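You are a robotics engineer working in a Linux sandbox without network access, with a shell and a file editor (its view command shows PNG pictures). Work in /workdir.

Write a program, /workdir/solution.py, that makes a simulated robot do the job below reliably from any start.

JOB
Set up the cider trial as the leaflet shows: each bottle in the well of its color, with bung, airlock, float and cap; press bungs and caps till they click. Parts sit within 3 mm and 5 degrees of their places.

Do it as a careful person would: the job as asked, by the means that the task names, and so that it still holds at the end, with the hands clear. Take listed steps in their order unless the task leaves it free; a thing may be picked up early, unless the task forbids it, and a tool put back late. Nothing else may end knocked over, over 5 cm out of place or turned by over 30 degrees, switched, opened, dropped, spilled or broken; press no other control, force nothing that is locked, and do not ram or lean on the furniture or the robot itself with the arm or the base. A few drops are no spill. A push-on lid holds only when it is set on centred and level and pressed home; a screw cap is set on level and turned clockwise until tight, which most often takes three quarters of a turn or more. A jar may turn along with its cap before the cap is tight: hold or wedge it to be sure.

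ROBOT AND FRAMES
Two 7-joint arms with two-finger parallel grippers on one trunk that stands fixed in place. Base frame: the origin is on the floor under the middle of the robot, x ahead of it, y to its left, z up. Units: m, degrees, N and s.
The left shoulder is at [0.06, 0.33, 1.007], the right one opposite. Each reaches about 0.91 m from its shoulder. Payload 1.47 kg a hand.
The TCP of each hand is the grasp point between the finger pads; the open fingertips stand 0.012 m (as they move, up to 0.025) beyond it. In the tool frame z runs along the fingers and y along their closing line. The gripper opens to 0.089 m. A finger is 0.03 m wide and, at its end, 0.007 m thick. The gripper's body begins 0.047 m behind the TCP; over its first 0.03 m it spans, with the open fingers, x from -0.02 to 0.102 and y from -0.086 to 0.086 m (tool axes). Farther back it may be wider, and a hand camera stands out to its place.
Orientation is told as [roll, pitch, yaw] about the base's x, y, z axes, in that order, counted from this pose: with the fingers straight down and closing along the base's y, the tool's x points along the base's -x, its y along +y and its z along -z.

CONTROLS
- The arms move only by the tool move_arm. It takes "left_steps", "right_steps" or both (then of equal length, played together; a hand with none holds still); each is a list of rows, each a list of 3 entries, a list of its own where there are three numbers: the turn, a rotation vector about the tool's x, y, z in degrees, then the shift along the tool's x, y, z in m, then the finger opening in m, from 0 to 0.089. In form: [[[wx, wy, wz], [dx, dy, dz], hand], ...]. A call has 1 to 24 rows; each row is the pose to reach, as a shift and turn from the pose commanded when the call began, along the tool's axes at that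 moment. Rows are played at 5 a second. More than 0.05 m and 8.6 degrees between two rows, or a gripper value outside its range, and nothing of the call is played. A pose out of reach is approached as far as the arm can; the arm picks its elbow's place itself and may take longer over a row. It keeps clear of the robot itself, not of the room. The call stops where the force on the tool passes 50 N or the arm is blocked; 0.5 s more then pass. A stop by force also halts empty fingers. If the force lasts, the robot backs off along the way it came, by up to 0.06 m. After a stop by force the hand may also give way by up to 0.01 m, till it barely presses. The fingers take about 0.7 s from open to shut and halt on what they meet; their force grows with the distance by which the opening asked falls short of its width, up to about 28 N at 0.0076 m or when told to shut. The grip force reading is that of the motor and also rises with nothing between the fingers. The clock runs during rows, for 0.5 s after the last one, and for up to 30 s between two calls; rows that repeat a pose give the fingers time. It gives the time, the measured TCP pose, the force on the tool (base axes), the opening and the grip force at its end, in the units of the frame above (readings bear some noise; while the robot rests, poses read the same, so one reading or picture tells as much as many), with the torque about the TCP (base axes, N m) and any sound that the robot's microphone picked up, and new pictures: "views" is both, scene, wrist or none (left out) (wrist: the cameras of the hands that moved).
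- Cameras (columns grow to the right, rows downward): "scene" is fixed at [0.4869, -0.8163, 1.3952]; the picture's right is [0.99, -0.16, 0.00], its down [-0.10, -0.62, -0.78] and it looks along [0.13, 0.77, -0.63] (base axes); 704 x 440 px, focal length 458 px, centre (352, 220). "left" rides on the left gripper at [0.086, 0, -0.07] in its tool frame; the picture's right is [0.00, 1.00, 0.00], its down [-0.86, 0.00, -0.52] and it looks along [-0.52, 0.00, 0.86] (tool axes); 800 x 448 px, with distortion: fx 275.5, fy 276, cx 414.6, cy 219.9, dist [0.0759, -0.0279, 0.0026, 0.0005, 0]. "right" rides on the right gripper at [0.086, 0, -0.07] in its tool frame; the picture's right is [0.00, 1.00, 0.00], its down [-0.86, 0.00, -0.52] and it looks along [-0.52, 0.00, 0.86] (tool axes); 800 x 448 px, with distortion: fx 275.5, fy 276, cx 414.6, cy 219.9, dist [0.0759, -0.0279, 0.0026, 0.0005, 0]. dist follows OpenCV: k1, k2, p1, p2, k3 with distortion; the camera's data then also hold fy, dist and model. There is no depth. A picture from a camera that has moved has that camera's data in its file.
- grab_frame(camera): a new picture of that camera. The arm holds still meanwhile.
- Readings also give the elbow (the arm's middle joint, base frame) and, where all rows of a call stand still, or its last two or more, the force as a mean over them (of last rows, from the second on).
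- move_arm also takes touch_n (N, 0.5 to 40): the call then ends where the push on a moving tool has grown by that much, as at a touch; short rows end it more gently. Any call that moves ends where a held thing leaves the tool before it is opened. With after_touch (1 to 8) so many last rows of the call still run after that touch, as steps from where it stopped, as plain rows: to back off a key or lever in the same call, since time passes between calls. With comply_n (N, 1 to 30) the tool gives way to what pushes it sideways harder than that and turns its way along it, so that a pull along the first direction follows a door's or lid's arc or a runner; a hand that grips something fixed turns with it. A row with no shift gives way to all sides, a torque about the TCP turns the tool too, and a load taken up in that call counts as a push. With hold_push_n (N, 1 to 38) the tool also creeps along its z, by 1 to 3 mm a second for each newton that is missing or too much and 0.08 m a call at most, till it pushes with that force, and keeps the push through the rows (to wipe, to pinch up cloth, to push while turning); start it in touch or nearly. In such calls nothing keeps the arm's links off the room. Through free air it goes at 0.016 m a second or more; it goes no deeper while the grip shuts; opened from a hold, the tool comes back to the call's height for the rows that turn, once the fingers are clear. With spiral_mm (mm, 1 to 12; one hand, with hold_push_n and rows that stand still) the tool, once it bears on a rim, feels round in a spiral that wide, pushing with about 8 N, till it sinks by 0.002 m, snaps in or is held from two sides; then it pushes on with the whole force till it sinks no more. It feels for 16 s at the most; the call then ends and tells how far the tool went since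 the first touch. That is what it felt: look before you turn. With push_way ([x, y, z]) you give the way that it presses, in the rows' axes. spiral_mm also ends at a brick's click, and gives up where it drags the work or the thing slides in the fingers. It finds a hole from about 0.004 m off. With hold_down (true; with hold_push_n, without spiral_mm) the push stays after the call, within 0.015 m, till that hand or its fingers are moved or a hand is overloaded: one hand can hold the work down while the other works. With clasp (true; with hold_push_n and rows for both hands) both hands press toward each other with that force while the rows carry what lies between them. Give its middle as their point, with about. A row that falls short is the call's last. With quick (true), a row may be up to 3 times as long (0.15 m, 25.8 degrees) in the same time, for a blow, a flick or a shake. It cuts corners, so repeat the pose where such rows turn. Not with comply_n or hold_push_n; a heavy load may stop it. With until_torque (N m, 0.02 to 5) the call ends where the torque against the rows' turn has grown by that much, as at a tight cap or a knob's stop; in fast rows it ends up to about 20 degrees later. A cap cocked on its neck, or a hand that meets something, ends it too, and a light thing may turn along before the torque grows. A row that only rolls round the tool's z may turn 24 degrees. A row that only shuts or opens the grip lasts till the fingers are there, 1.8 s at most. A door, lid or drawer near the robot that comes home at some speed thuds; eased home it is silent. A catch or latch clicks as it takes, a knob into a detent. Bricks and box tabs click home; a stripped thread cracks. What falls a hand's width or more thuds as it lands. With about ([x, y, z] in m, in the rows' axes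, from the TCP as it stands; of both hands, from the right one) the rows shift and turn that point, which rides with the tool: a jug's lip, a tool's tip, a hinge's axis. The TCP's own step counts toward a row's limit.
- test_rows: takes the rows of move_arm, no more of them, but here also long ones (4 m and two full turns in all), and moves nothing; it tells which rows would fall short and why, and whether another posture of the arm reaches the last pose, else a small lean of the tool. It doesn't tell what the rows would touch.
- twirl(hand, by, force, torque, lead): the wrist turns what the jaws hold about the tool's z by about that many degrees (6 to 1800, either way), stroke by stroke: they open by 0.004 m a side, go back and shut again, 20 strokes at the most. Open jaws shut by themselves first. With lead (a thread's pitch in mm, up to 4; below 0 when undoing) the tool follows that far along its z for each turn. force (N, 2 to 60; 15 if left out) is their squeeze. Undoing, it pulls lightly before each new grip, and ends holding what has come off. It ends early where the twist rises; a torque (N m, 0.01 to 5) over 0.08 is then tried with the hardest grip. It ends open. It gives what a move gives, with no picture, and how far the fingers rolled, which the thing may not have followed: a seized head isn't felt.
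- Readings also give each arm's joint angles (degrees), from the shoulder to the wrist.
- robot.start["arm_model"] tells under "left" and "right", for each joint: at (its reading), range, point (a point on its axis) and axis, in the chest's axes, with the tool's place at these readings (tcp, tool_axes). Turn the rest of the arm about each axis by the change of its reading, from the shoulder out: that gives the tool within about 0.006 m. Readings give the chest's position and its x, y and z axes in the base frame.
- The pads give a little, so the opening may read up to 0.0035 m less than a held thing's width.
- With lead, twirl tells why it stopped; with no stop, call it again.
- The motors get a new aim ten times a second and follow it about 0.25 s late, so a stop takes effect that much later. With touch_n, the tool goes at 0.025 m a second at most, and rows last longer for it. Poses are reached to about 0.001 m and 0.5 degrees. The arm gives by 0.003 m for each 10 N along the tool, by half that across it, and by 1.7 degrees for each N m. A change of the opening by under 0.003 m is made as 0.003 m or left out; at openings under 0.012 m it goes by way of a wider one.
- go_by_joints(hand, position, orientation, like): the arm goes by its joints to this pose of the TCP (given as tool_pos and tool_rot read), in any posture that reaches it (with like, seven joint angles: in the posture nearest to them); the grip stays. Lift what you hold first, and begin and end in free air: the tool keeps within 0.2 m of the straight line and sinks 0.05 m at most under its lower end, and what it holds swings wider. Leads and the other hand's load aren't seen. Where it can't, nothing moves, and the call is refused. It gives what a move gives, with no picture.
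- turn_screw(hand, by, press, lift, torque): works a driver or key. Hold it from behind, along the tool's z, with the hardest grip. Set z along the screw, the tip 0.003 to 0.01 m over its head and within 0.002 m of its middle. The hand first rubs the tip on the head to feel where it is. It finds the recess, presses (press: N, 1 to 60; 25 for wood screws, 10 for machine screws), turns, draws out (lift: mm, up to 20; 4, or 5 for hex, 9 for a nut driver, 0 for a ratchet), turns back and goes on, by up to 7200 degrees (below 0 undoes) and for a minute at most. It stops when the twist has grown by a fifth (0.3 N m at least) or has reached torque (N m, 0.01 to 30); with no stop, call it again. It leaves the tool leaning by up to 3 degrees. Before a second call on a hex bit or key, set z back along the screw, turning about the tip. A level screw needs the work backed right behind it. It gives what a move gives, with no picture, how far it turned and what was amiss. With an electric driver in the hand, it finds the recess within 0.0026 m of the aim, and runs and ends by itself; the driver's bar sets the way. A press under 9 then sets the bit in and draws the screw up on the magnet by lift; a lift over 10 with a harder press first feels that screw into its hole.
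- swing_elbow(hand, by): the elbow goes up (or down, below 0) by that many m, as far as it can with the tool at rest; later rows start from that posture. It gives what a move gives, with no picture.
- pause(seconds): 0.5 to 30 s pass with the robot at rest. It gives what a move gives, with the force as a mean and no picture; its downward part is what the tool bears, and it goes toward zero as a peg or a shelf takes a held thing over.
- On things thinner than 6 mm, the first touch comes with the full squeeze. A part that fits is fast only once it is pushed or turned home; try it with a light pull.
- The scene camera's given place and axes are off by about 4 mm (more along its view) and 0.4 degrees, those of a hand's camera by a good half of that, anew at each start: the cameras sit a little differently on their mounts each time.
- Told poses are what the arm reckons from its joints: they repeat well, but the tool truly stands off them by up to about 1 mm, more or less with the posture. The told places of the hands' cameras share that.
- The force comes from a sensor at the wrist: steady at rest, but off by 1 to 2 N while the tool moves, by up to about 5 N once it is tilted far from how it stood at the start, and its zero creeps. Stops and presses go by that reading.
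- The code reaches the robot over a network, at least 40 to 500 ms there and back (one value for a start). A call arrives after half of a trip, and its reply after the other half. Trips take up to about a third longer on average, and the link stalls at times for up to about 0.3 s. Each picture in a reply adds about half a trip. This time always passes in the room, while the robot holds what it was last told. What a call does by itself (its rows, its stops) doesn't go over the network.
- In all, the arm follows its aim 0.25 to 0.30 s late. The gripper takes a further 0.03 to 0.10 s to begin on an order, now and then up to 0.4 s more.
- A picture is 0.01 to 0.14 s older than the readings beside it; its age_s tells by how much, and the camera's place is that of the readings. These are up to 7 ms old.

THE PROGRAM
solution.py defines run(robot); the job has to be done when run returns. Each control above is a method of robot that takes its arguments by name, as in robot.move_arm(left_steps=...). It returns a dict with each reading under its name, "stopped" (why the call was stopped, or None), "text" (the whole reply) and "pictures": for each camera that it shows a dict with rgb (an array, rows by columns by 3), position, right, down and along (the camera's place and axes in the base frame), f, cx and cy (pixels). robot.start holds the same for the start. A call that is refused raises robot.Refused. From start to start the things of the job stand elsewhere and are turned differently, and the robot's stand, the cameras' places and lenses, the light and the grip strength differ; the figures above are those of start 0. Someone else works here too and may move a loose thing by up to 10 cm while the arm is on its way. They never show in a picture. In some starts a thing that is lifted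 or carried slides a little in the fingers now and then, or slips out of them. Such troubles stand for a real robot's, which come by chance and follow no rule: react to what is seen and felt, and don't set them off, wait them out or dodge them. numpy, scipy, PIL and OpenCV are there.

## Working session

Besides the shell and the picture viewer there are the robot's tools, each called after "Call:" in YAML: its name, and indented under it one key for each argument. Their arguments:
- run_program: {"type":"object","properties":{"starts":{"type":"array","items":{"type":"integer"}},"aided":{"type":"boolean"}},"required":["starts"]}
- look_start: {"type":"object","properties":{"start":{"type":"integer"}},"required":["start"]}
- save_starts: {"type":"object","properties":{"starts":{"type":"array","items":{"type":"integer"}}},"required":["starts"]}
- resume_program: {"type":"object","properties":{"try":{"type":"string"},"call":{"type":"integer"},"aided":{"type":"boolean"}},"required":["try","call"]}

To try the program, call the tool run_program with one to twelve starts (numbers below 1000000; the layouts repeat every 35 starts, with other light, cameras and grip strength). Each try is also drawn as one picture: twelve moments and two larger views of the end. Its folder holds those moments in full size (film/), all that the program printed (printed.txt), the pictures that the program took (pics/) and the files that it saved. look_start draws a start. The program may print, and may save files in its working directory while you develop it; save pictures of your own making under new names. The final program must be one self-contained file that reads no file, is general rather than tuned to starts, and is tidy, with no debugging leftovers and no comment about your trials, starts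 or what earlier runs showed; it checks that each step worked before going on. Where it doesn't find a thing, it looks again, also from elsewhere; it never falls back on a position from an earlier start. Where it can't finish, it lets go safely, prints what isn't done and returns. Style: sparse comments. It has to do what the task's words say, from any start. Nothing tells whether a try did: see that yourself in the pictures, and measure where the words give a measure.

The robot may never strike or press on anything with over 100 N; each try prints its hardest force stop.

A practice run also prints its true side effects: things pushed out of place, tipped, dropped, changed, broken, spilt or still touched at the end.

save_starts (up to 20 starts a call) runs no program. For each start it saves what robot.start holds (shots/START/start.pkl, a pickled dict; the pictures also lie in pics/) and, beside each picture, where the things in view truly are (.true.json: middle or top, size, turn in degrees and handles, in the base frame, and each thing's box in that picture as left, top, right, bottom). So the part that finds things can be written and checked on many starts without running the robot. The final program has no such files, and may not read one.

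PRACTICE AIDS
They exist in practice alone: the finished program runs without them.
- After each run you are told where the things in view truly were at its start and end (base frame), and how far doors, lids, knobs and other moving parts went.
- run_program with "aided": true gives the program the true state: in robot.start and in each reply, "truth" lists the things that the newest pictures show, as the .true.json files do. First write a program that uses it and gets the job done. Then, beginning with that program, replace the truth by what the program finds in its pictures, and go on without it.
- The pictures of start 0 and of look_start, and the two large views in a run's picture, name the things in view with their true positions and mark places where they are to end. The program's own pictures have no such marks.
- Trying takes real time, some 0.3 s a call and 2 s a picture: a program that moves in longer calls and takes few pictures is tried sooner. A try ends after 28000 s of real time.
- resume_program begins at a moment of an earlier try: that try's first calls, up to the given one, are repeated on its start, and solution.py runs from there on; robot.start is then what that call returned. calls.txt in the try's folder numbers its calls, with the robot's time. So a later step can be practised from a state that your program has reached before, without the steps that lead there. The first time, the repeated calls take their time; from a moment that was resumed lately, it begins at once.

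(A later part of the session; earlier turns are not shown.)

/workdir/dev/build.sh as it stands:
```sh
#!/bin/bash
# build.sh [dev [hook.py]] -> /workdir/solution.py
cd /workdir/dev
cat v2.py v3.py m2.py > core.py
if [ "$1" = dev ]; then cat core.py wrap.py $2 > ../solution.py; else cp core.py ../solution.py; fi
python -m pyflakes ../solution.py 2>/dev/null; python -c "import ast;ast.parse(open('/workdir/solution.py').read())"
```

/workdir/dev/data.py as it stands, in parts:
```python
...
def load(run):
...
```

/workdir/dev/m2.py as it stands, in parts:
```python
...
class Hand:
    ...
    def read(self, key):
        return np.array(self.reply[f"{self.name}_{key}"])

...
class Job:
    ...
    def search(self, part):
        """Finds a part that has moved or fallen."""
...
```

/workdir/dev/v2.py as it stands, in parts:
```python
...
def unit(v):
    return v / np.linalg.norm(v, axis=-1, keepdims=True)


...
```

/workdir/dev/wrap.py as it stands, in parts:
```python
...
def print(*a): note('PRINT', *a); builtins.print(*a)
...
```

View /workdir/runs/031_start129/film.png

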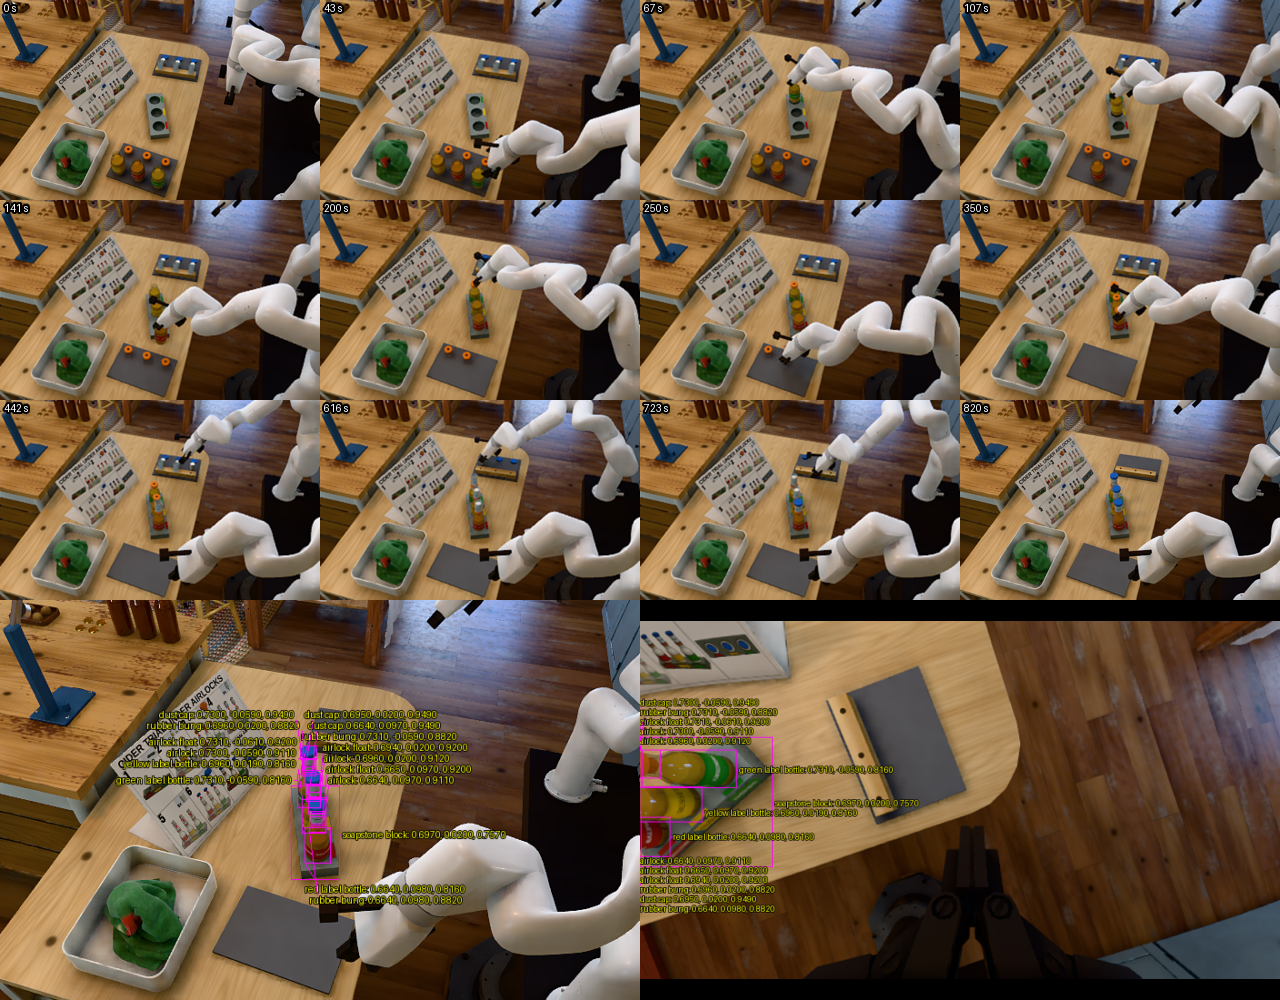

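```bash
cd /workdir; cp solution.py dev/final_031.py; ls runs/031_start129 runs/031_start129/film; ls runs/031_start129/pics | tail -5; grep -c . runs/031_start129/calls.txt
```

```text
runs/031_start129:
calls.txt
film
film.png
pics
printed.txt
solution.py

runs/031_start129/film:
00_0s.png
01_43s.png
02_67s.png
03_107s.png
04_141s.png
05_200s.png
06_250s.png
07_350s.png
08_442s.png
09_616s.png
10_723s.png
11_820s.png
443_right.png
451_right.json
451_right.png
453_right.json
453_right.png
414
```

```bash
cd /workdir/dev; cat > t43.py <<'E'
from lg import *
import re
R=[]
num=lambda s:np.array(s.split(),float)
for r in sorted(sum((glob.glob('/workdir/runs/'+p) for p in sys.argv[1:]),[])):
    T=open(r+'/out.txt').read().split('\n');G=pickle.load(open(r+'/log.pkl','rb'))
    for i,l in enumerate(T):
        if '>insert' in l and 'float' in l: h='left' if ' left ' in l else 'right';piv=0
        if 'find_held (float' in l:
            m=re.search(r'\]\[(.*?)\]',l);piv=0 if not m else np.degrees(np.linalg.norm(num(m[1])[:2]))
        if '>seated' in l and 'float' in l and 'measure' in T[i+1] and 'True' in T[i+2] and 'release' in T[i-1]:
            site=num(re.search(r'site\[(.*?)\]',l)[1]);home=num(re.search(r'float\[(.*?)\]',l)[1]);top=num(re.search(r'float\[(.*?)\]',T[i+1])[1])
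            rad=unit(site-[.06,.33 if h=='left' else -.33]);ax=np.array([rad,[-rad[1],rad[0]]]);n=int(re.search(r'#(\d+)',l)[1])
            def off(e,k=None):
                if not e['truth']: return [np.nan]*2
                f,a=([t for t in e['truth'] if t['name']==k and np.linalg.norm(t['centre'][:2]-site)<.01] for k in ('airlock float','airlock'))
                return 1000*ax@(np.array(f[0]['centre'])-a[0]['centre'])[:2] if f and a else [np.nan]*2
            full=[e for e in G if e.get('truth') and len(e['truth'])>=16]
            R.append([*(1000*ax@(top-home)[:2]),*off(G[n-3]),*off(G[n+1]),*(off(full[-1]) if full else [np.nan]*2),piv])
R=np.array(R);print(len(R),'seen | truth before release | after | end | pivot');print(np.nanmean(R,0).round(2));print(np.nanstd(R,0).round(2))
d=np.hypot(R[:,0],R[:,1]);print(np.histogram(d,np.arange(0,3.1,.5))[0]);ok=~np.isnan(R).any(1);print(ok.sum());print(np.corrcoef(R[ok].T).round(1)[:2])
E
python t43.py '02[567]*' '030*'
```

```text
113 seen | truth before release | after | end | pivot
[ 0.27 -0.28 -0.3   0.21 -0.15 -0.03 -0.06 -0.1   0.1 ]
[0.7  0.87 0.58 0.67 0.66 0.89 0.79 0.79 0.32]
[18 39 34 15  6  1]
77
[[ 1.  -0.2  0.4 -0.1  0.7 -0.2  0.5 -0.2  0.1]
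 [-0.2  1.  -0.3  0.4 -0.3  0.8 -0.2  0.8 -0.1]]
```

Call:
run_program:
  starts: [132,133,134,5310,18427,40771,77203,123456,250819,431992,608114,905377]
  aided: false

```text
start 132: the program ran to its end; ended at 864 s after 434 calls; force stops 0; side effects: none; picture: runs/032_start132/film.png
truly, at the start (base frame, m): soapstone block middle [0.787, -0.015, 0.757], turned -95.0 degrees; red label bottle middle [0.697, 0.349, 0.815], turned -100.0 degrees; airlock middle [0.585, -0.304, 0.789], turned -88.0 degrees; airlock float middle [0.587, -0.369, 0.769], turned -88.0 degrees; yellow label bottle middle [0.786, 0.333, 0.815], turned -100.0 degrees; airlock middle [0.675, -0.301, 0.789], turned -88.0 degrees; airlock float middle [0.677, -0.366, 0.769], turned -88.0 degrees; green label bottle middle [0.609, 0.365, 0.815], turned -100.0 degrees; airlock middle [0.765, -0.298, 0.789], turned -88.0 degrees; airlock float middle [0.767, -0.363, 0.769], turned -88.0 degrees; rubber bung middle [0.592, 0.272, 0.762], turned -100.0 degrees; dust cap middle [0.59, -0.435, 0.754], turned -88.0 degrees; rubber bung middle [0.68, 0.256, 0.762], turned -100.0 degrees; dust cap middle [0.679, -0.432, 0.754], turned -88.0 degrees; rubber bung middle [0.769, 0.24, 0.762], turned -100.0 degrees; dust cap middle [0.769, -0.429, 0.754], turned -88.0 degrees
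truly, at the end (base frame, m): soapstone block middle [0.787, -0.015, 0.757], turned -95.0 degrees; red label bottle middle [0.796, 0.071, 0.816], turned -122.0 degrees; airlock middle [0.796, 0.071, 0.911], turned -62.0 degrees; airlock float middle [0.797, 0.071, 0.92], turned -54.0 degrees; yellow label bottle middle [0.788, -0.015, 0.816], turned -125.0 degrees; airlock middle [0.788, -0.014, 0.912], turned -68.0 degrees; airlock float middle [0.788, -0.013, 0.92], turned -63.0 degrees; green label bottle middle [0.779, -0.1, 0.816], turned -135.0 degrees; airlock middle [0.779, -0.099, 0.911], turned -73.0 degrees; airlock float middle [0.779, -0.101, 0.92], turned -67.0 degrees; rubber bung middle [0.779, -0.1, 0.882], turned -125.0 degrees; dust cap middle [0.796, 0.071, 0.949], turned -49.0 degrees; rubber bung middle [0.788, -0.015, 0.882], turned -118.0 degrees; dust cap middle [0.787, -0.014, 0.949], turned -52.0 degrees; rubber bung middle [0.796, 0.071, 0.882], turned -112.0 degrees; dust cap middle [0.779, -0.099, 0.949], turned -62.0 degrees
The float: it is not where it was.

start 133: the program ran to its end; ended at 829 s after 431 calls; force stops 0; side effects: none; picture: runs/032_start133/film.png
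truly, at the start (base frame, m): soapstone block middle [0.684, -0.078, 0.757], turned -107.0 degrees; red label bottle middle [0.68, 0.333, 0.815], turned -85.0 degrees; airlock middle [0.595, -0.28, 0.789], turned -90.0 degrees; airlock float middle [0.595, -0.345, 0.769], turned -90.0 degrees; yellow label bottle middle [0.769, 0.341, 0.815], turned -85.0 degrees; airlock middle [0.685, -0.28, 0.789], turned -90.0 degrees; airlock float middle [0.685, -0.345, 0.769], turned -90.0 degrees; green label bottle middle [0.59, 0.325, 0.815], turned -85.0 degrees; airlock middle [0.775, -0.28, 0.789], turned -90.0 degrees; airlock float middle [0.775, -0.345, 0.769], turned -90.0 degrees; rubber bung middle [0.599, 0.23, 0.762], turned -85.0 degrees; dust cap middle [0.595, -0.411, 0.754], turned -90.0 degrees; rubber bung middle [0.689, 0.238, 0.762], turned -85.0 degrees; dust cap middle [0.685, -0.411, 0.754], turned -90.0 degrees; rubber bung middle [0.778, 0.247, 0.762], turned -85.0 degrees; dust cap middle [0.775, -0.411, 0.754], turned -90.0 degrees
truly, at the end (base frame, m): soapstone block middle [0.684, -0.079, 0.757], turned -107.0 degrees; red label bottle middle [0.71, 0.003, 0.816], turned -111.0 degrees; airlock middle [0.71, 0.003, 0.911], turned -68.0 degrees; airlock float middle [0.709, 0.002, 0.92], turned -61.0 degrees; yellow label bottle middle [0.684, -0.079, 0.816], turned -118.0 degrees; airlock middle [0.683, -0.078, 0.912], turned -73.0 degrees; airlock float middle [0.683, -0.077, 0.92], turned -66.0 degrees; green label bottle middle [0.659, -0.159, 0.816], turned -124.0 degrees; airlock middle [0.659, -0.16, 0.911], turned -79.0 degrees; airlock float middle [0.659, -0.16, 0.92], turned -75.0 degrees; rubber bung middle [0.659, -0.159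, 0.882], turned -115.0 degrees; dust cap middle [0.71, 0.003, 0.949], turned -54.0 degrees; rubber bung middle [0.684, -0.079, 0.882], turned -108.0 degrees; dust cap middle [0.683, -0.078, 0.949], turned -59.0 degrees; rubber bung middle [0.71, 0.003, 0.882], turned -103.0 degrees; dust cap middle [0.659, -0.16, 0.949], turned -67.0 degrees

start 134: the program ran to its end; ended at 1659 s after 695 calls; force stops 0; side effects: trial bottle0 on the floor; picture: runs/032_start134/film.png
truly, at the start (base frame, m): soapstone block middle [0.73, -0.072, 0.757], turned -101.0 degrees; red label bottle middle [0.7, 0.355, 0.815], turned -94.0 degrees; airlock middle [0.597, -0.284, 0.789], turned -97.0 degrees; airlock float middle [0.59, -0.349, 0.769], turned -97.0 degrees; yellow label bottle middle [0.79, 0.349, 0.815], turned -94.0 degrees; airlock middle [0.687, -0.295, 0.789], turned -97.0 degrees; airlock float middle [0.679, -0.359, 0.769], turned -97.0 degrees; green label bottle middle [0.61, 0.362, 0.815], turned -94.0 degrees; airlock middle [0.776, -0.305, 0.789], turned -97.0 degrees; airlock float middle [0.769, -0.37, 0.769], turned -97.0 degrees; rubber bung middle [0.603, 0.267, 0.762], turned -94.0 degrees; dust cap middle [0.582, -0.414, 0.754], turned -97.0 degrees; rubber bung middle [0.693, 0.261, 0.762], turned -94.0 degrees; dust cap middle [0.671, -0.425, 0.754], turned -97.0 degrees; rubber bung middle [0.783, 0.254, 0.762], turned -94.0 degrees; dust cap middle [0.761, -0.436, 0.754], turned -97.0 degrees
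truly, at the end (base frame, m): soapstone block middle [0.73, -0.072, 0.757], turned -101.0 degrees; red label bottle middle [0.45, -0.203, 0.068], turned 11.0 degrees; airlock middle [0.731, -0.073, 0.911], turned -81.0 degrees; airlock float middle [0.731, -0.072, 0.92], turned -76.0 degrees; yellow label bottle middle [0.731, -0.073, 0.816], turned -125.0 degrees; airlock middle [0.714, -0.156, 0.911], turned -89.0 degrees; airlock float middle [0.714, -0.154, 0.92], turned -84.0 degrees; green label bottle middle [0.714, -0.156, 0.816], turned -134.0 degrees; airlock middle [0.776, -0.305, 0.789], turned -97.0 degrees; airlock float middle [0.769, -0.37, 0.769], turned -97.0 degrees; rubber bung middle [0.714, -0.156, 0.882], turned -124.0 degrees; dust cap middle [0.731, -0.073, 0.949], turned -57.0 degrees; rubber bung middle [0.731, -0.073, 0.882], turned -119.0 degrees; dust cap middle [0.714, -0.156, 0.949], turned -73.0 degrees; rubber bung middle [0.783, 0.254, 0.762], turned -94.0 degrees; dust cap middle [0.761, -0.436, 0.754], turned -97.0 degrees
The bottle: it was not found.
The bottle: it was not found.
The bottle: it was not found.
The bottle: it was not found.
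The bottle: it was not found.
The bottle: it was not found.
The bottle: it was not found.
The bottle: it was not found.
Not done in well 3: bottle, bung, airlock, float, cap.

start 5310: the program ran to its end; ended at 778 s after 414 calls; force stops 0; side effects: none; picture: runs/032_start5310/film.png
truly, at the start (base frame, m): soapstone block middle [0.693, -0.016, 0.757], turned -62.0 degrees; red label bottle middle [0.69, 0.335, 0.815], turned -93.0 degrees; airlock middle [0.595, -0.28, 0.789], turned -90.0 degrees; airlock float middle [0.595, -0.345, 0.769], turned -90.0 degrees; yellow label bottle middle [0.78, 0.33, 0.815], turned -93.0 degrees; airlock middle [0.685, -0.28, 0.789], turned -90.0 degrees; airlock float middle [0.685, -0.345, 0.769], turned -90.0 degrees; green label bottle middle [0.6, 0.34, 0.815], turned -93.0 degrees; airlock middle [0.775, -0.28, 0.789], turned -90.0 degrees; airlock float middle [0.775, -0.345, 0.769], turned -90.0 degrees; rubber bung middle [0.595, 0.246, 0.762], turned -93.0 degrees; dust cap middle [0.595, -0.411, 0.754], turned -90.0 degrees; rubber bung middle [0.684, 0.24, 0.762], turned -93.0 degrees; dust cap middle [0.685, -0.411, 0.754], turned -90.0 degrees; rubber bung middle [0.774, 0.235, 0.762], turned -93.0 degrees; dust cap middle [0.775, -0.411, 0.754], turned -90.0 degrees
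truly, at the end (base frame, m): soapstone block middle [0.693, -0.017, 0.757], turned -62.0 degrees; red label bottle middle [0.653, 0.059, 0.816], turned -119.0 degrees; airlock middle [0.653, 0.059, 0.912], turned -63.0 degrees; airlock float middle [0.653, 0.057, 0.92], turned -55.0 degrees; yellow label bottle middle [0.693, -0.017, 0.816], turned -122.0 degrees; airlock middle [0.693, -0.017, 0.911], turned -69.0 degrees; airlock float middle [0.694, -0.019, 0.92], turned -62.0 degrees; green label bottle middle [0.733, -0.091, 0.816], turned -126.0 degrees; airlock middle [0.733, -0.092, 0.912], turned -75.0 degrees; airlock float middle [0.734, -0.093, 0.92], turned -72.0 degrees; rubber bung middle [0.733, -0.091, 0.882], turned -117.0 degrees; dust cap middle [0.653, 0.058, 0.949], turned -48.0 degrees; rubber bung middle [0.693, -0.017, 0.882], turned -113.0 degrees; dust cap middle [0.693, -0.017, 0.949], turned -56.0 degrees; rubber bung middle [0.653, 0.059, 0.882], turned -113.0 degrees; dust cap middle [0.733, -0.092, 0.949], turned -63.0 degrees

start 18427: the program ran to its end; ended at 762 s after 408 calls; force stops 0; side effects: none; picture: runs/032_start18427/film.png
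truly, at the start (base frame, m): soapstone block middle [0.727, -0.036, 0.757], turned -92.0 degrees; red label bottle middle [0.671, 0.364, 0.815], turned -94.0 degrees; airlock middle [0.595, -0.28, 0.789], turned -90.0 degrees; airlock float middle [0.595, -0.345, 0.769], turned -90.0 degrees; yellow label bottle middle [0.761, 0.357, 0.815], turned -94.0 degrees; airlock middle [0.685, -0.28, 0.789], turned -90.0 degrees; airlock float middle [0.685, -0.345, 0.769], turned -90.0 degrees; green label bottle middle [0.582, 0.37, 0.815], turned -94.0 degrees; airlock middle [0.775, -0.28, 0.789], turned -90.0 degrees; airlock float middle [0.775, -0.345, 0.769], turned -90.0 degrees; rubber bung middle [0.574, 0.276, 0.762], turned -94.0 degrees; dust cap middle [0.595, -0.411, 0.754], turned -90.0 degrees; rubber bung middle [0.664, 0.269, 0.762], turned -94.0 degrees; dust cap middle [0.685, -0.411, 0.754], turned -90.0 degrees; rubber bung middle [0.754, 0.262, 0.762], turned -94.0 degrees; dust cap middle [0.775, -0.411, 0.754], turned -90.0 degrees
truly, at the end (base frame, m): soapstone block middle [0.728, -0.036, 0.757], turned -92.0 degrees; red label bottle middle [0.731, 0.049, 0.816], turned -121.0 degrees; airlock middle [0.731, 0.049, 0.911], turned -66.0 degrees; airlock float middle [0.732, 0.048, 0.92], turned -60.0 degrees; yellow label bottle middle [0.727, -0.037, 0.816], turned -124.0 degrees; airlock middle [0.727, -0.036, 0.911], turned -71.0 degrees; airlock float middle [0.728, -0.035, 0.92], turned -60.0 degrees; green label bottle middle [0.724, -0.121, 0.816], turned -133.0 degrees; airlock middle [0.724, -0.121, 0.911], turned -76.0 degrees; airlock float middle [0.724, -0.121, 0.92], turned -71.0 degrees; rubber bung middle [0.724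, -0.121, 0.882], turned -122.0 degrees; dust cap middle [0.731, 0.049, 0.949], turned -50.0 degrees; rubber bung middle [0.727, -0.037, 0.882], turned -116.0 degrees; dust cap middle [0.727, -0.036, 0.949], turned -58.0 degrees; rubber bung middle [0.731, 0.049, 0.882], turned -111.0 degrees; dust cap middle [0.724, -0.121, 0.949], turned -66.0 degrees

start 40771: the program ran to its end; ended at 788 s after 405 calls; force stops 0; side effects: none; picture: runs/032_start40771/film.png
truly, at the start (base frame, m): soapstone block middle [0.728, -0.072, 0.757], turned -73.0 degrees; red label bottle middle [0.711, 0.361, 0.815], turned -88.0 degrees; airlock middle [0.595, -0.28, 0.789], turned -90.0 degrees; airlock float middle [0.595, -0.345, 0.769], turned -90.0 degrees; yellow label bottle middle [0.801, 0.363, 0.815], turned -88.0 degrees; airlock middle [0.685, -0.28, 0.789], turned -90.0 degrees; airlock float middle [0.685, -0.345, 0.769], turned -90.0 degrees; green label bottle middle [0.621, 0.359, 0.815], turned -88.0 degrees; airlock middle [0.775, -0.28, 0.789], turned -90.0 degrees; airlock float middle [0.775, -0.345, 0.769], turned -90.0 degrees; rubber bung middle [0.623, 0.264, 0.762], turned -88.0 degrees; dust cap middle [0.595, -0.411, 0.754], turned -90.0 degrees; rubber bung middle [0.713, 0.266, 0.762], turned -88.0 degrees; dust cap middle [0.685, -0.411, 0.754], turned -90.0 degrees; rubber bung middle [0.803, 0.268, 0.762], turned -88.0 degrees; dust cap middle [0.775, -0.411, 0.754], turned -90.0 degrees
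truly, at the end (base frame, m): soapstone block middle [0.728, -0.072, 0.757], turned -73.0 degrees; red label bottle middle [0.704, 0.009, 0.816], turned -118.0 degrees; airlock middle [0.704, 0.009, 0.911], turned -67.0 degrees; airlock float middle [0.703, 0.01, 0.92], turned -59.0 degrees; yellow label bottle middle [0.728, -0.072, 0.816], turned -123.0 degrees; airlock middle [0.728, -0.072, 0.912], turned -74.0 degrees; airlock float middle [0.728, -0.07, 0.92], turned -68.0 degrees; green label bottle middle [0.752, -0.153, 0.816], turned -127.0 degrees; airlock middle [0.752, -0.153, 0.911], turned -79.0 degrees; airlock float middle [0.753, -0.155, 0.92], turned -77.0 degrees; rubber bung middle [0.752, -0.153, 0.882], turned -115.0 degrees; dust cap middle [0.704, 0.009, 0.949], turned -53.0 degrees; rubber bung middle [0.728, -0.072, 0.882], turned -114.0 degrees; dust cap middle [0.728, -0.071, 0.95], turned -60.0 degrees; rubber bung middle [0.704, 0.009, 0.882], turned -109.0 degrees; dust cap middle [0.752, -0.153, 0.949], turned -69.0 degrees

start 77203: the program ran to its end; ended at 791 s after 407 calls; force stops 0; side effects: none; picture: runs/032_start77203/film.png
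truly, at the start (base frame, m): soapstone block middle [0.684, -0.078, 0.757], turned -107.0 degrees; red label bottle middle [0.68, 0.333, 0.815], turned -85.0 degrees; airlock middle [0.595, -0.28, 0.789], turned -90.0 degrees; airlock float middle [0.595, -0.345, 0.769], turned -90.0 degrees; yellow label bottle middle [0.769, 0.342, 0.815], turned -85.0 degrees; airlock middle [0.685, -0.28, 0.789], turned -90.0 degrees; airlock float middle [0.685, -0.345, 0.769], turned -90.0 degrees; green label bottle middle [0.59, 0.325, 0.815], turned -85.0 degrees; airlock middle [0.775, -0.28, 0.789], turned -90.0 degrees; airlock float middle [0.775, -0.345, 0.769], turned -90.0 degrees; rubber bung middle [0.599, 0.23, 0.762], turned -85.0 degrees; dust cap middle [0.595, -0.411, 0.754], turned -90.0 degrees; rubber bung middle [0.689, 0.239, 0.762], turned -85.0 degrees; dust cap middle [0.685, -0.411, 0.754], turned -90.0 degrees; rubber bung middle [0.778, 0.247, 0.762], turned -85.0 degrees; dust cap middle [0.775, -0.411, 0.754], turned -90.0 degrees
truly, at the end (base frame, m): soapstone block middle [0.684, -0.078, 0.757], turned -107.0 degrees; red label bottle middle [0.71, 0.002, 0.816], turned -111.0 degrees; airlock middle [0.71, 0.002, 0.911], turned -71.0 degrees; airlock float middle [0.711, 0.003, 0.92], turned -58.0 degrees; yellow label bottle middle [0.684, -0.079, 0.816], turned -117.0 degrees; airlock middle [0.684, -0.079, 0.912], turned -73.0 degrees; airlock float middle [0.685, -0.081, 0.92], turned -67.0 degrees; green label bottle middle [0.659, -0.16, 0.816], turned -123.0 degrees; airlock middle [0.659, -0.16, 0.911], turned -78.0 degrees; airlock float middle [0.66, -0.161, 0.92], turned -84.0 degrees; rubber bung middle [0.659, -0.16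, 0.882], turned -114.0 degrees; dust cap middle [0.71, 0.002, 0.949], turned -53.0 degrees; rubber bung middle [0.684, -0.079, 0.882], turned -109.0 degrees; dust cap middle [0.685, -0.08, 0.949], turned -59.0 degrees; rubber bung middle [0.71, 0.002, 0.882], turned -104.0 degrees; dust cap middle [0.659, -0.16, 0.949], turned -69.0 degrees

start 123456: the program ran to its end; ended at 965 s after 434 calls; force stops 0; side effects: none; picture: runs/032_start123456/film.png
truly, at the start (base frame, m): soapstone block middle [0.761, 0.002, 0.757], turned -91.0 degrees; red label bottle middle [0.66, 0.359, 0.815], turned -81.0 degrees; airlock middle [0.595, -0.28, 0.789], turned -90.0 degrees; airlock float middle [0.595, -0.345, 0.769], turned -90.0 degrees; yellow label bottle middle [0.749, 0.372, 0.815], turned -81.0 degrees; airlock middle [0.685, -0.28, 0.789], turned -90.0 degrees; airlock float middle [0.685, -0.345, 0.769], turned -90.0 degrees; green label bottle middle [0.571, 0.345, 0.815], turned -81.0 degrees; airlock middle [0.775, -0.28, 0.789], turned -90.0 degrees; airlock float middle [0.775, -0.345, 0.769], turned -90.0 degrees; rubber bung middle [0.586, 0.251, 0.762], turned -81.0 degrees; dust cap middle [0.595, -0.411, 0.754], turned -90.0 degrees; rubber bung middle [0.674, 0.265, 0.762], turned -81.0 degrees; dust cap middle [0.685, -0.411, 0.754], turned -90.0 degrees; rubber bung middle [0.763, 0.279, 0.762], turned -81.0 degrees; dust cap middle [0.775, -0.411, 0.754], turned -90.0 degrees
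truly, at the end (base frame, m): soapstone block middle [0.761, 0.002, 0.757], turned -91.0 degrees; red label bottle middle [0.764, 0.087, 0.816], turned -103.0 degrees; airlock middle [0.763, 0.086, 0.911], turned -65.0 degrees; airlock float middle [0.764, 0.086, 0.92], turned -59.0 degrees; yellow label bottle middle [0.762, 0.001, 0.816], turned -109.0 degrees; airlock middle [0.762, 0.001, 0.911], turned -70.0 degrees; airlock float middle [0.762, 0.0, 0.92], turned -69.0 degrees; green label bottle middle [0.76, -0.084, 0.816], turned -114.0 degrees; airlock middle [0.76, -0.084, 0.911], turned -80.0 degrees; airlock float middle [0.759, -0.084, 0.92], turned -69.0 degrees; rubber bung middle [0.76, -0.084, 0.882], turned -105.0 degrees; dust cap middle [0.763, 0.086, 0.949], turned -16.0 degrees; rubber bung middle [0.762, 0.001, 0.882], turned -100.0 degrees; dust cap middle [0.762, 0.001, 0.949], turned -57.0 degrees; rubber bung middle [0.764, 0.087, 0.882], turned -95.0 degrees; dust cap middle [0.76, -0.084, 0.949], turned -61.0 degrees
The cap: the arm did not get through.

start 250819: the program ran to its end; ended at 800 s after 416 calls; force stops 1, the hardest at 50 N; side effects: none; picture: runs/032_start250819/film.png
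truly, at the start (base frame, m): soapstone block middle [0.718, -0.009, 0.757], turned -109.0 degrees; red label bottle middle [0.674, 0.344, 0.815], turned -85.0 degrees; airlock middle [0.591, -0.288, 0.789], turned -91.0 degrees; airlock float middle [0.591, -0.353, 0.769], turned -91.0 degrees; yellow label bottle middle [0.764, 0.352, 0.815], turned -85.0 degrees; airlock middle [0.681, -0.289, 0.789], turned -91.0 degrees; airlock float middle [0.681, -0.354, 0.769], turned -91.0 degrees; green label bottle middle [0.585, 0.337, 0.815], turned -85.0 degrees; airlock middle [0.771, -0.29, 0.789], turned -91.0 degrees; airlock float middle [0.771, -0.355, 0.769], turned -91.0 degrees; rubber bung middle [0.592, 0.242, 0.762], turned -85.0 degrees; dust cap middle [0.59, -0.419, 0.754], turned -91.0 degrees; rubber bung middle [0.682, 0.249, 0.762], turned -85.0 degrees; dust cap middle [0.68, -0.42, 0.754], turned -91.0 degrees; rubber bung middle [0.772, 0.257, 0.762], turned -85.0 degrees; dust cap middle [0.77, -0.421, 0.754], turned -91.0 degrees
truly, at the end (base frame, m): soapstone block middle [0.718, -0.009, 0.757], turned -109.0 degrees; red label bottle middle [0.745, 0.072, 0.816], turned -107.0 degrees; airlock middle [0.744, 0.072, 0.911], turned -65.0 degrees; airlock float middle [0.745, 0.071, 0.92], turned -58.0 degrees; yellow label bottle middle [0.717, -0.009, 0.816], turned -114.0 degrees; airlock middle [0.718, -0.009, 0.911], turned -68.0 degrees; airlock float middle [0.718, -0.01, 0.92], turned -52.0 degrees; green label bottle middle [0.691, -0.089, 0.816], turned -116.0 degrees; airlock middle [0.69, -0.089, 0.911], turned -73.0 degrees; airlock float middle [0.691, -0.088, 0.92], turned -63.0 degrees; rubber bung middle [0.691,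 -0.089, 0.882], turned -109.0 degrees; dust cap middle [0.744, 0.072, 0.949], turned -50.0 degrees; rubber bung middle [0.717, -0.009, 0.882], turned -104.0 degrees; dust cap middle [0.718, -0.009, 0.949], turned -56.0 degrees; rubber bung middle [0.745, 0.072, 0.882], turned -98.0 degrees; dust cap middle [0.69, -0.089, 0.949], turned -56.0 degrees

start 431992: the program ran to its end; ended at 953 s after 463 calls; force stops 0; side effects: none; picture: runs/032_start431992/film.png
truly, at the start (base frame, m): soapstone block middle [0.815, -0.072, 0.757], turned -79.0 degrees; red label bottle middle [0.705, 0.337, 0.815], turned -100.0 degrees; airlock middle [0.589, -0.281, 0.789], turned -90.0 degrees; airlock float middle [0.589, -0.346, 0.769], turned -90.0 degrees; yellow label bottle middle [0.793, 0.322, 0.815], turned -100.0 degrees; airlock middle [0.679, -0.282, 0.789], turned -90.0 degrees; airlock float middle [0.679, -0.347, 0.769], turned -90.0 degrees; green label bottle middle [0.616, 0.352, 0.815], turned -100.0 degrees; airlock middle [0.769, -0.282, 0.789], turned -90.0 degrees; airlock float middle [0.769, -0.347, 0.769], turned -90.0 degrees; rubber bung middle [0.6, 0.259, 0.762], turned -100.0 degrees; dust cap middle [0.588, -0.412, 0.754], turned -90.0 degrees; rubber bung middle [0.689, 0.244, 0.762], turned -100.0 degrees; dust cap middle [0.678, -0.413, 0.754], turned -90.0 degrees; rubber bung middle [0.778, 0.228, 0.762], turned -100.0 degrees; dust cap middle [0.768, -0.413, 0.754], turned -90.0 degrees
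truly, at the end (base frame, m): soapstone block middle [0.815, -0.072, 0.757], turned -79.0 degrees; red label bottle middle [0.798, 0.011, 0.816], turned -124.0 degrees; airlock middle [0.798, 0.012, 0.911], turned -71.0 degrees; airlock float middle [0.798, 0.01, 0.92], turned -63.0 degrees; yellow label bottle middle [0.815, -0.072, 0.816], turned -127.0 degrees; airlock middle [0.814, -0.072, 0.911], turned -76.0 degrees; airlock float middle [0.815, -0.072, 0.92], turned -70.0 degrees; green label bottle middle [0.832, -0.155, 0.816], turned -149.0 degrees; airlock middle [0.833, -0.155, 0.912], turned -82.0 degrees; airlock float middle [0.833, -0.155, 0.92], turned -74.0 degrees; rubber bung middle [0.832, -0.155, 0.882], turned -134.0 degrees; dust cap middle [0.798, 0.012, 0.949], turned -54.0 degrees; rubber bung middle [0.815, -0.072, 0.882], turned -121.0 degrees; dust cap middle [0.814, -0.072, 0.949], turned -67.0 degrees; rubber bung middle [0.798, 0.011, 0.882], turned -115.0 degrees; dust cap middle [0.833, -0.155, 0.949], turned -70.0 degrees
The cap: it is not where it was.

start 608114: the program ran to its end; ended at 856 s after 424 calls; force stops 0; side effects: none; picture: runs/032_start608114/film.png
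truly, at the start (base frame, m): soapstone block middle [0.697, 0.02, 0.757], turned -67.0 degrees; red label bottle middle [0.68, 0.362, 0.815], turned -95.0 degrees; airlock middle [0.587, -0.319, 0.789], turned -87.0 degrees; airlock float middle [0.59, -0.384, 0.769], turned -87.0 degrees; yellow label bottle middle [0.769, 0.355, 0.815], turned -95.0 degrees; airlock middle [0.677, -0.315, 0.789], turned -87.0 degrees; airlock float middle [0.68, -0.38, 0.769], turned -87.0 degrees; green label bottle middle [0.59, 0.369, 0.815], turned -95.0 degrees; airlock middle [0.767, -0.31, 0.789], turned -87.0 degrees; airlock float middle [0.77, -0.375, 0.769], turned -87.0 degrees; rubber bung middle [0.582, 0.274, 0.762], turned -95.0 degrees; dust cap middle [0.593, -0.45, 0.754], turned -87.0 degrees; rubber bung middle [0.672, 0.267, 0.762], turned -95.0 degrees; dust cap middle [0.683, -0.445, 0.754], turned -87.0 degrees; rubber bung middle [0.762, 0.26, 0.762], turned -95.0 degrees; dust cap middle [0.773, -0.441, 0.754], turned -87.0 degrees
truly, at the end (base frame, m): soapstone block middle [0.697, 0.02, 0.757], turned -67.0 degrees; red label bottle middle [0.664, 0.098, 0.816], turned -118.0 degrees; airlock middle [0.664, 0.097, 0.911], turned -53.0 degrees; airlock float middle [0.664, 0.097, 0.92], turned -43.0 degrees; yellow label bottle middle [0.696, 0.02, 0.816], turned -123.0 degrees; airlock middle [0.697, 0.019, 0.911], turned -60.0 degrees; airlock float middle [0.697, 0.019, 0.92], turned -54.0 degrees; green label bottle middle [0.73, -0.058, 0.816], turned -131.0 degrees; airlock middle [0.729, -0.058, 0.911], turned -67.0 degrees; airlock float middle [0.73, -0.06, 0.92], turned -68.0 degrees; rubber bung middle [0.73, -0.058, 0.882],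 turned -120.0 degrees; dust cap middle [0.664, 0.097, 0.949], turned -40.0 degrees; rubber bung middle [0.696, 0.02, 0.882], turned -115.0 degrees; dust cap middle [0.697, 0.019, 0.949], turned -47.0 degrees; rubber bung middle [0.664, 0.098, 0.882], turned -109.0 degrees; dust cap middle [0.729, -0.058, 0.949], turned -55.0 degrees

start 905377: the program ran to its end; ended at 785 s after 425 calls; force stops 0; side effects: none; picture: runs/032_start905377/film.png
truly, at the start (base frame, m): soapstone block middle [0.714, -0.046, 0.757], turned -78.0 degrees; red label bottle middle [0.705, 0.353, 0.815], turned -102.0 degrees; airlock middle [0.588, -0.281, 0.789], turned -92.0 degrees; airlock float middle [0.585, -0.346, 0.769], turned -92.0 degrees; yellow label bottle middle [0.793, 0.334, 0.815], turned -102.0 degrees; airlock middle [0.678, -0.285, 0.789], turned -92.0 degrees; airlock float middle [0.675, -0.35, 0.769], turned -92.0 degrees; green label bottle middle [0.617, 0.372, 0.815], turned -102.0 degrees; airlock middle [0.768, -0.289, 0.789], turned -92.0 degrees; airlock float middle [0.765, -0.354, 0.769], turned -92.0 degrees; rubber bung middle [0.597, 0.279, 0.762], turned -102.0 degrees; dust cap middle [0.583, -0.412, 0.754], turned -92.0 degrees; rubber bung middle [0.685, 0.26, 0.762], turned -102.0 degrees; dust cap middle [0.673, -0.416, 0.754], turned -92.0 degrees; rubber bung middle [0.773, 0.241, 0.762], turned -102.0 degrees; dust cap middle [0.763, -0.419, 0.754], turned -92.0 degrees
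truly, at the end (base frame, m): soapstone block middle [0.714, -0.046, 0.757], turned -78.0 degrees; red label bottle middle [0.697, 0.037, 0.816], turned -129.0 degrees; airlock middle [0.697, 0.037, 0.911], turned -67.0 degrees; airlock float middle [0.696, 0.038, 0.92], turned -64.0 degrees; yellow label bottle middle [0.715, -0.047, 0.816], turned -132.0 degrees; airlock middle [0.715, -0.046, 0.912], turned -74.0 degrees; airlock float middle [0.714, -0.045, 0.92], turned -66.0 degrees; green label bottle middle [0.732, -0.13, 0.816], turned -142.0 degrees; airlock middle [0.732, -0.13, 0.911], turned -80.0 degrees; airlock float middle [0.732, -0.132, 0.92], turned -75.0 degrees; rubber bung middle [0.732, -0.13, 0.882], turned -132.0 degrees; dust cap middle [0.697, 0.037, 0.949], turned -48.0 degrees; rubber bung middle [0.715, -0.047, 0.882], turned -126.0 degrees; dust cap middle [0.715, -0.046, 0.949], turned -60.0 degrees; rubber bung middle [0.697, 0.037, 0.882], turned -121.0 degrees; dust cap middle [0.732, -0.13, 0.949], turned -69.0 degrees
The bottle: it cannot be set in as it is held.
```

```bash
cd /workdir; sed -n 1,90p runs/032_start134/calls.txt | awk '{printf "%s:%s:%s ", $1,$2,substr($4,1,4)}'; echo; ls runs/032_start134/pics | grep png | head -40 | tr '\n' ' '; ls runs/032_start134/film
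```

```text
1:3.6:go_b 2:7.1:go_b 3:9.6:move 4:12.4:move 5:12.8:grab 6:16.2:move 7:16.6:grab 8:20.1:move 9:20.4:grab 10:26.1:move 11:27.6:move 12:30.6:move 13:31.0:grab 14:34.4:move 15:34.8:grab 16:38.2:move 17:38.5:grab 18:48.0:move 19:48.3:grab 20:50.4:move 21:50.7:grab 22:53.4:move 23:53.8:grab 24:55.8:move 25:61.5:move 26:67.2:move 27:70.8:move 28:72.3:move 29:72.6:grab 30:77.0:move 31:78.5:move 32:80.0:move 33:85.0:move 34:88.5:move 35:90.7:move 36:92.6:move 37:93.0:grab 38:95.0:move 39:95.4:grab 40:101.4:move 41:103.4:move 42:104.9:move 43:105.3:grab 44:107.3:move 45:107.6:grab 46:110.5:move 47:110.9:grab 48:113.0:move 49:118.7:move 50:124.3:move 51:126.0:move 52:126.3:grab 53:130.8:move 54:135.9:move 55:138.4:move 56:140.7:move 57:142.6:move 58:143.0:grab 59:145.1:move 60:145.4:grab 61:151.5:move 62:152.8:move 63:153.1:grab 64:155.2:move 65:155.6:grab 66:158.4:move 67:158.7:grab 68:160.8:move 69:166.5:move 70:170.9:move 71:171.3:grab 72:174.0:move 73:174.4:grab 74:178.8:move 75:181.4:move 76:182.9:move 77:185.5:move 78:185.9:grab 79:190.3:move 80:191.7:move 81:193.2:move 82:196.1:move 83:197.6:move 84:200.0:move 85:201.9:move 86:203.3:move 87:205.5:move 88:205.8:grab 89:207.9:move 90:208.2:grab 
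000_left.png 000_right.png 000_scene.png 007_right.png 009_right.png 012_right.png 017_left.png 020_left.png 022_left.png 025_left.png 027_left.png 030_left.png 039_left.png 050_left.png 052_left.png 057_left.png 060_left.png 062_left.png 069_left.png 076_left.png 079_left.png 083_left.png 085_left.png 087_left.png 092_left.png 094_left.png 100_left.png 112_left.png 114_left.png 116_left.png 119_left.png 121_left.png 123_left.png 126_left.png 128_left.png 133_right.png 135_right.png 139_left.png 141_left.png 144_right.png 00_0s.png
01_62s.png
02_101s.png
03_179s.png
04_264s.png
05_411s.png
06_570s.png
07_832s.png
08_974s.png
09_1203s.png
10_1413s.png
11_1659s.png
```

View /workdir/runs/032_start134/film.png

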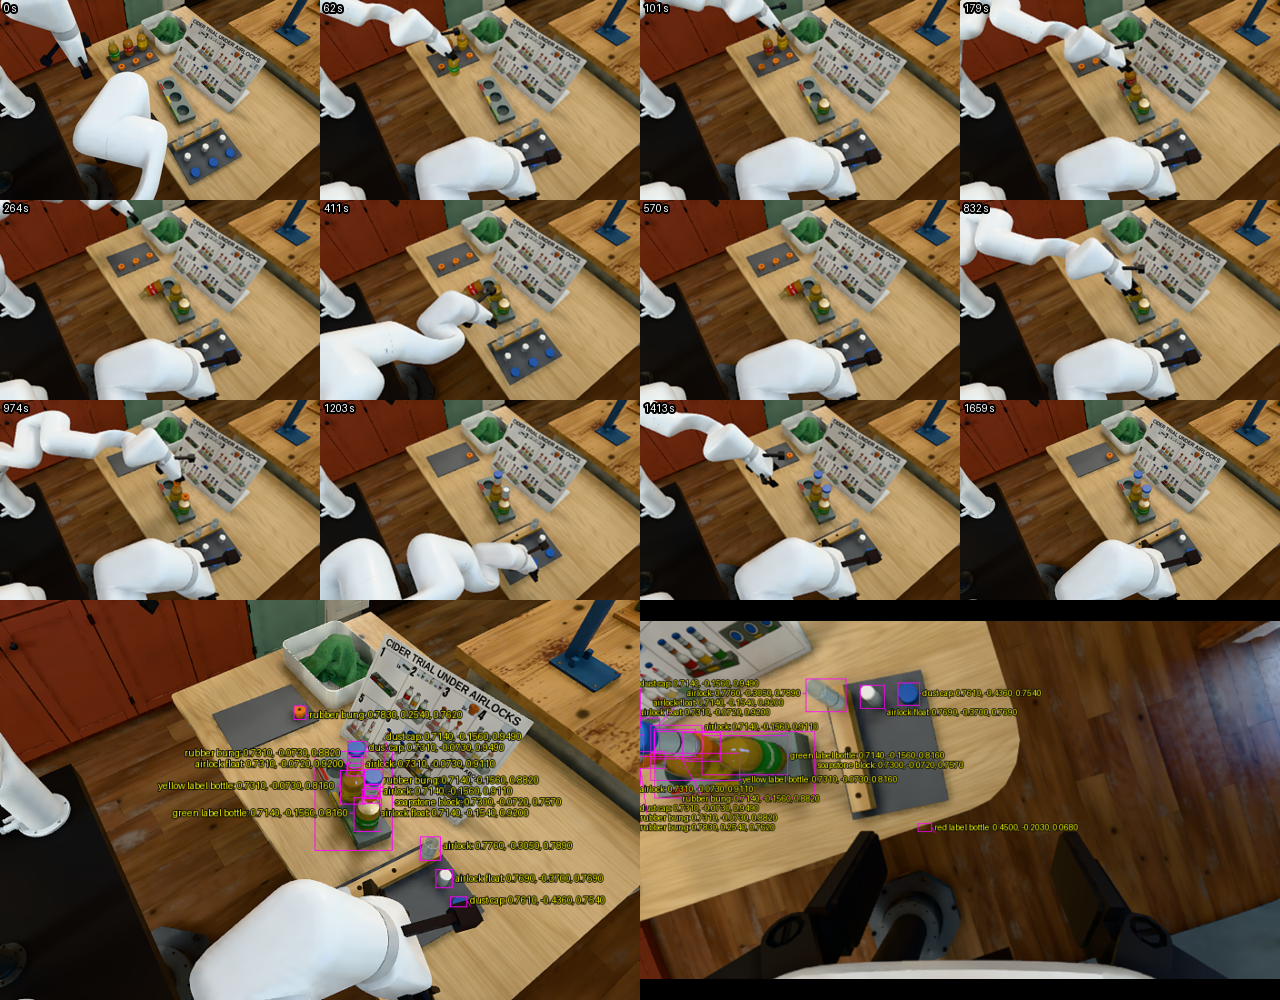

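```bash
cd /workdir; python - <<'E'
import cv2,numpy as np,json
r='runs/032_start134/pics/'
O=[]
for n in ('083','085','087','092','094','100','112','114'):
    j=json.load(open(r+n+'_left.json'));print(n,np.round(j['position'],3),np.round(j['along'],2))
    im=cv2.imread(r+n+'_left.png')[20:440,200:620];cv2.putText(im,n,(5,20),0,.7,(255,255,255),2);O.append(cv2.resize(im,(340,340)))
cv2.imwrite('pics/a.png',np.vstack([np.hstack(O[:4]),np.hstack(O[4:])]))
E
```

```text
083 [0.7   0.357 1.056] [-0.02 -0.   -1.  ]
085 [0.737 0.357 1.028] [-0.02 -0.   -1.  ]
087 [0.737 0.356 0.994] [-0.02 -0.   -1.  ]
092 [0.731 0.019 1.04 ] [-0.02  0.01 -1.  ]
094 [0.7   0.03  1.049] [ 0.17 -0.07 -0.98]
100 [0.7  0.03 1.05] [ 0.16 -0.08 -0.98]
112 [ 0.735 -0.011  1.032] [-0.02  0.01 -1.  ]
114 [0.756 0.033 1.034] [-0.02  0.01 -1.  ]
```

View /workdir/pics/a.png

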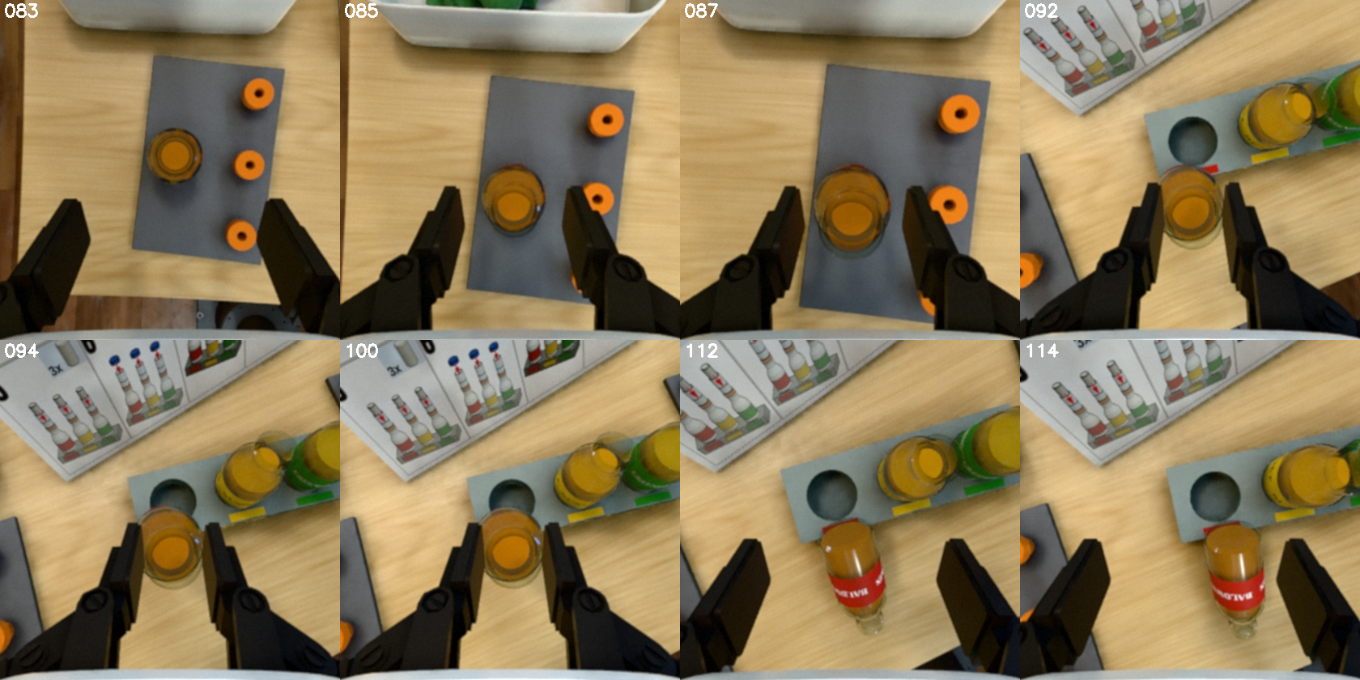

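```bash
cd /workdir/dev
./build.sh dev
```

```text
(no output)
```

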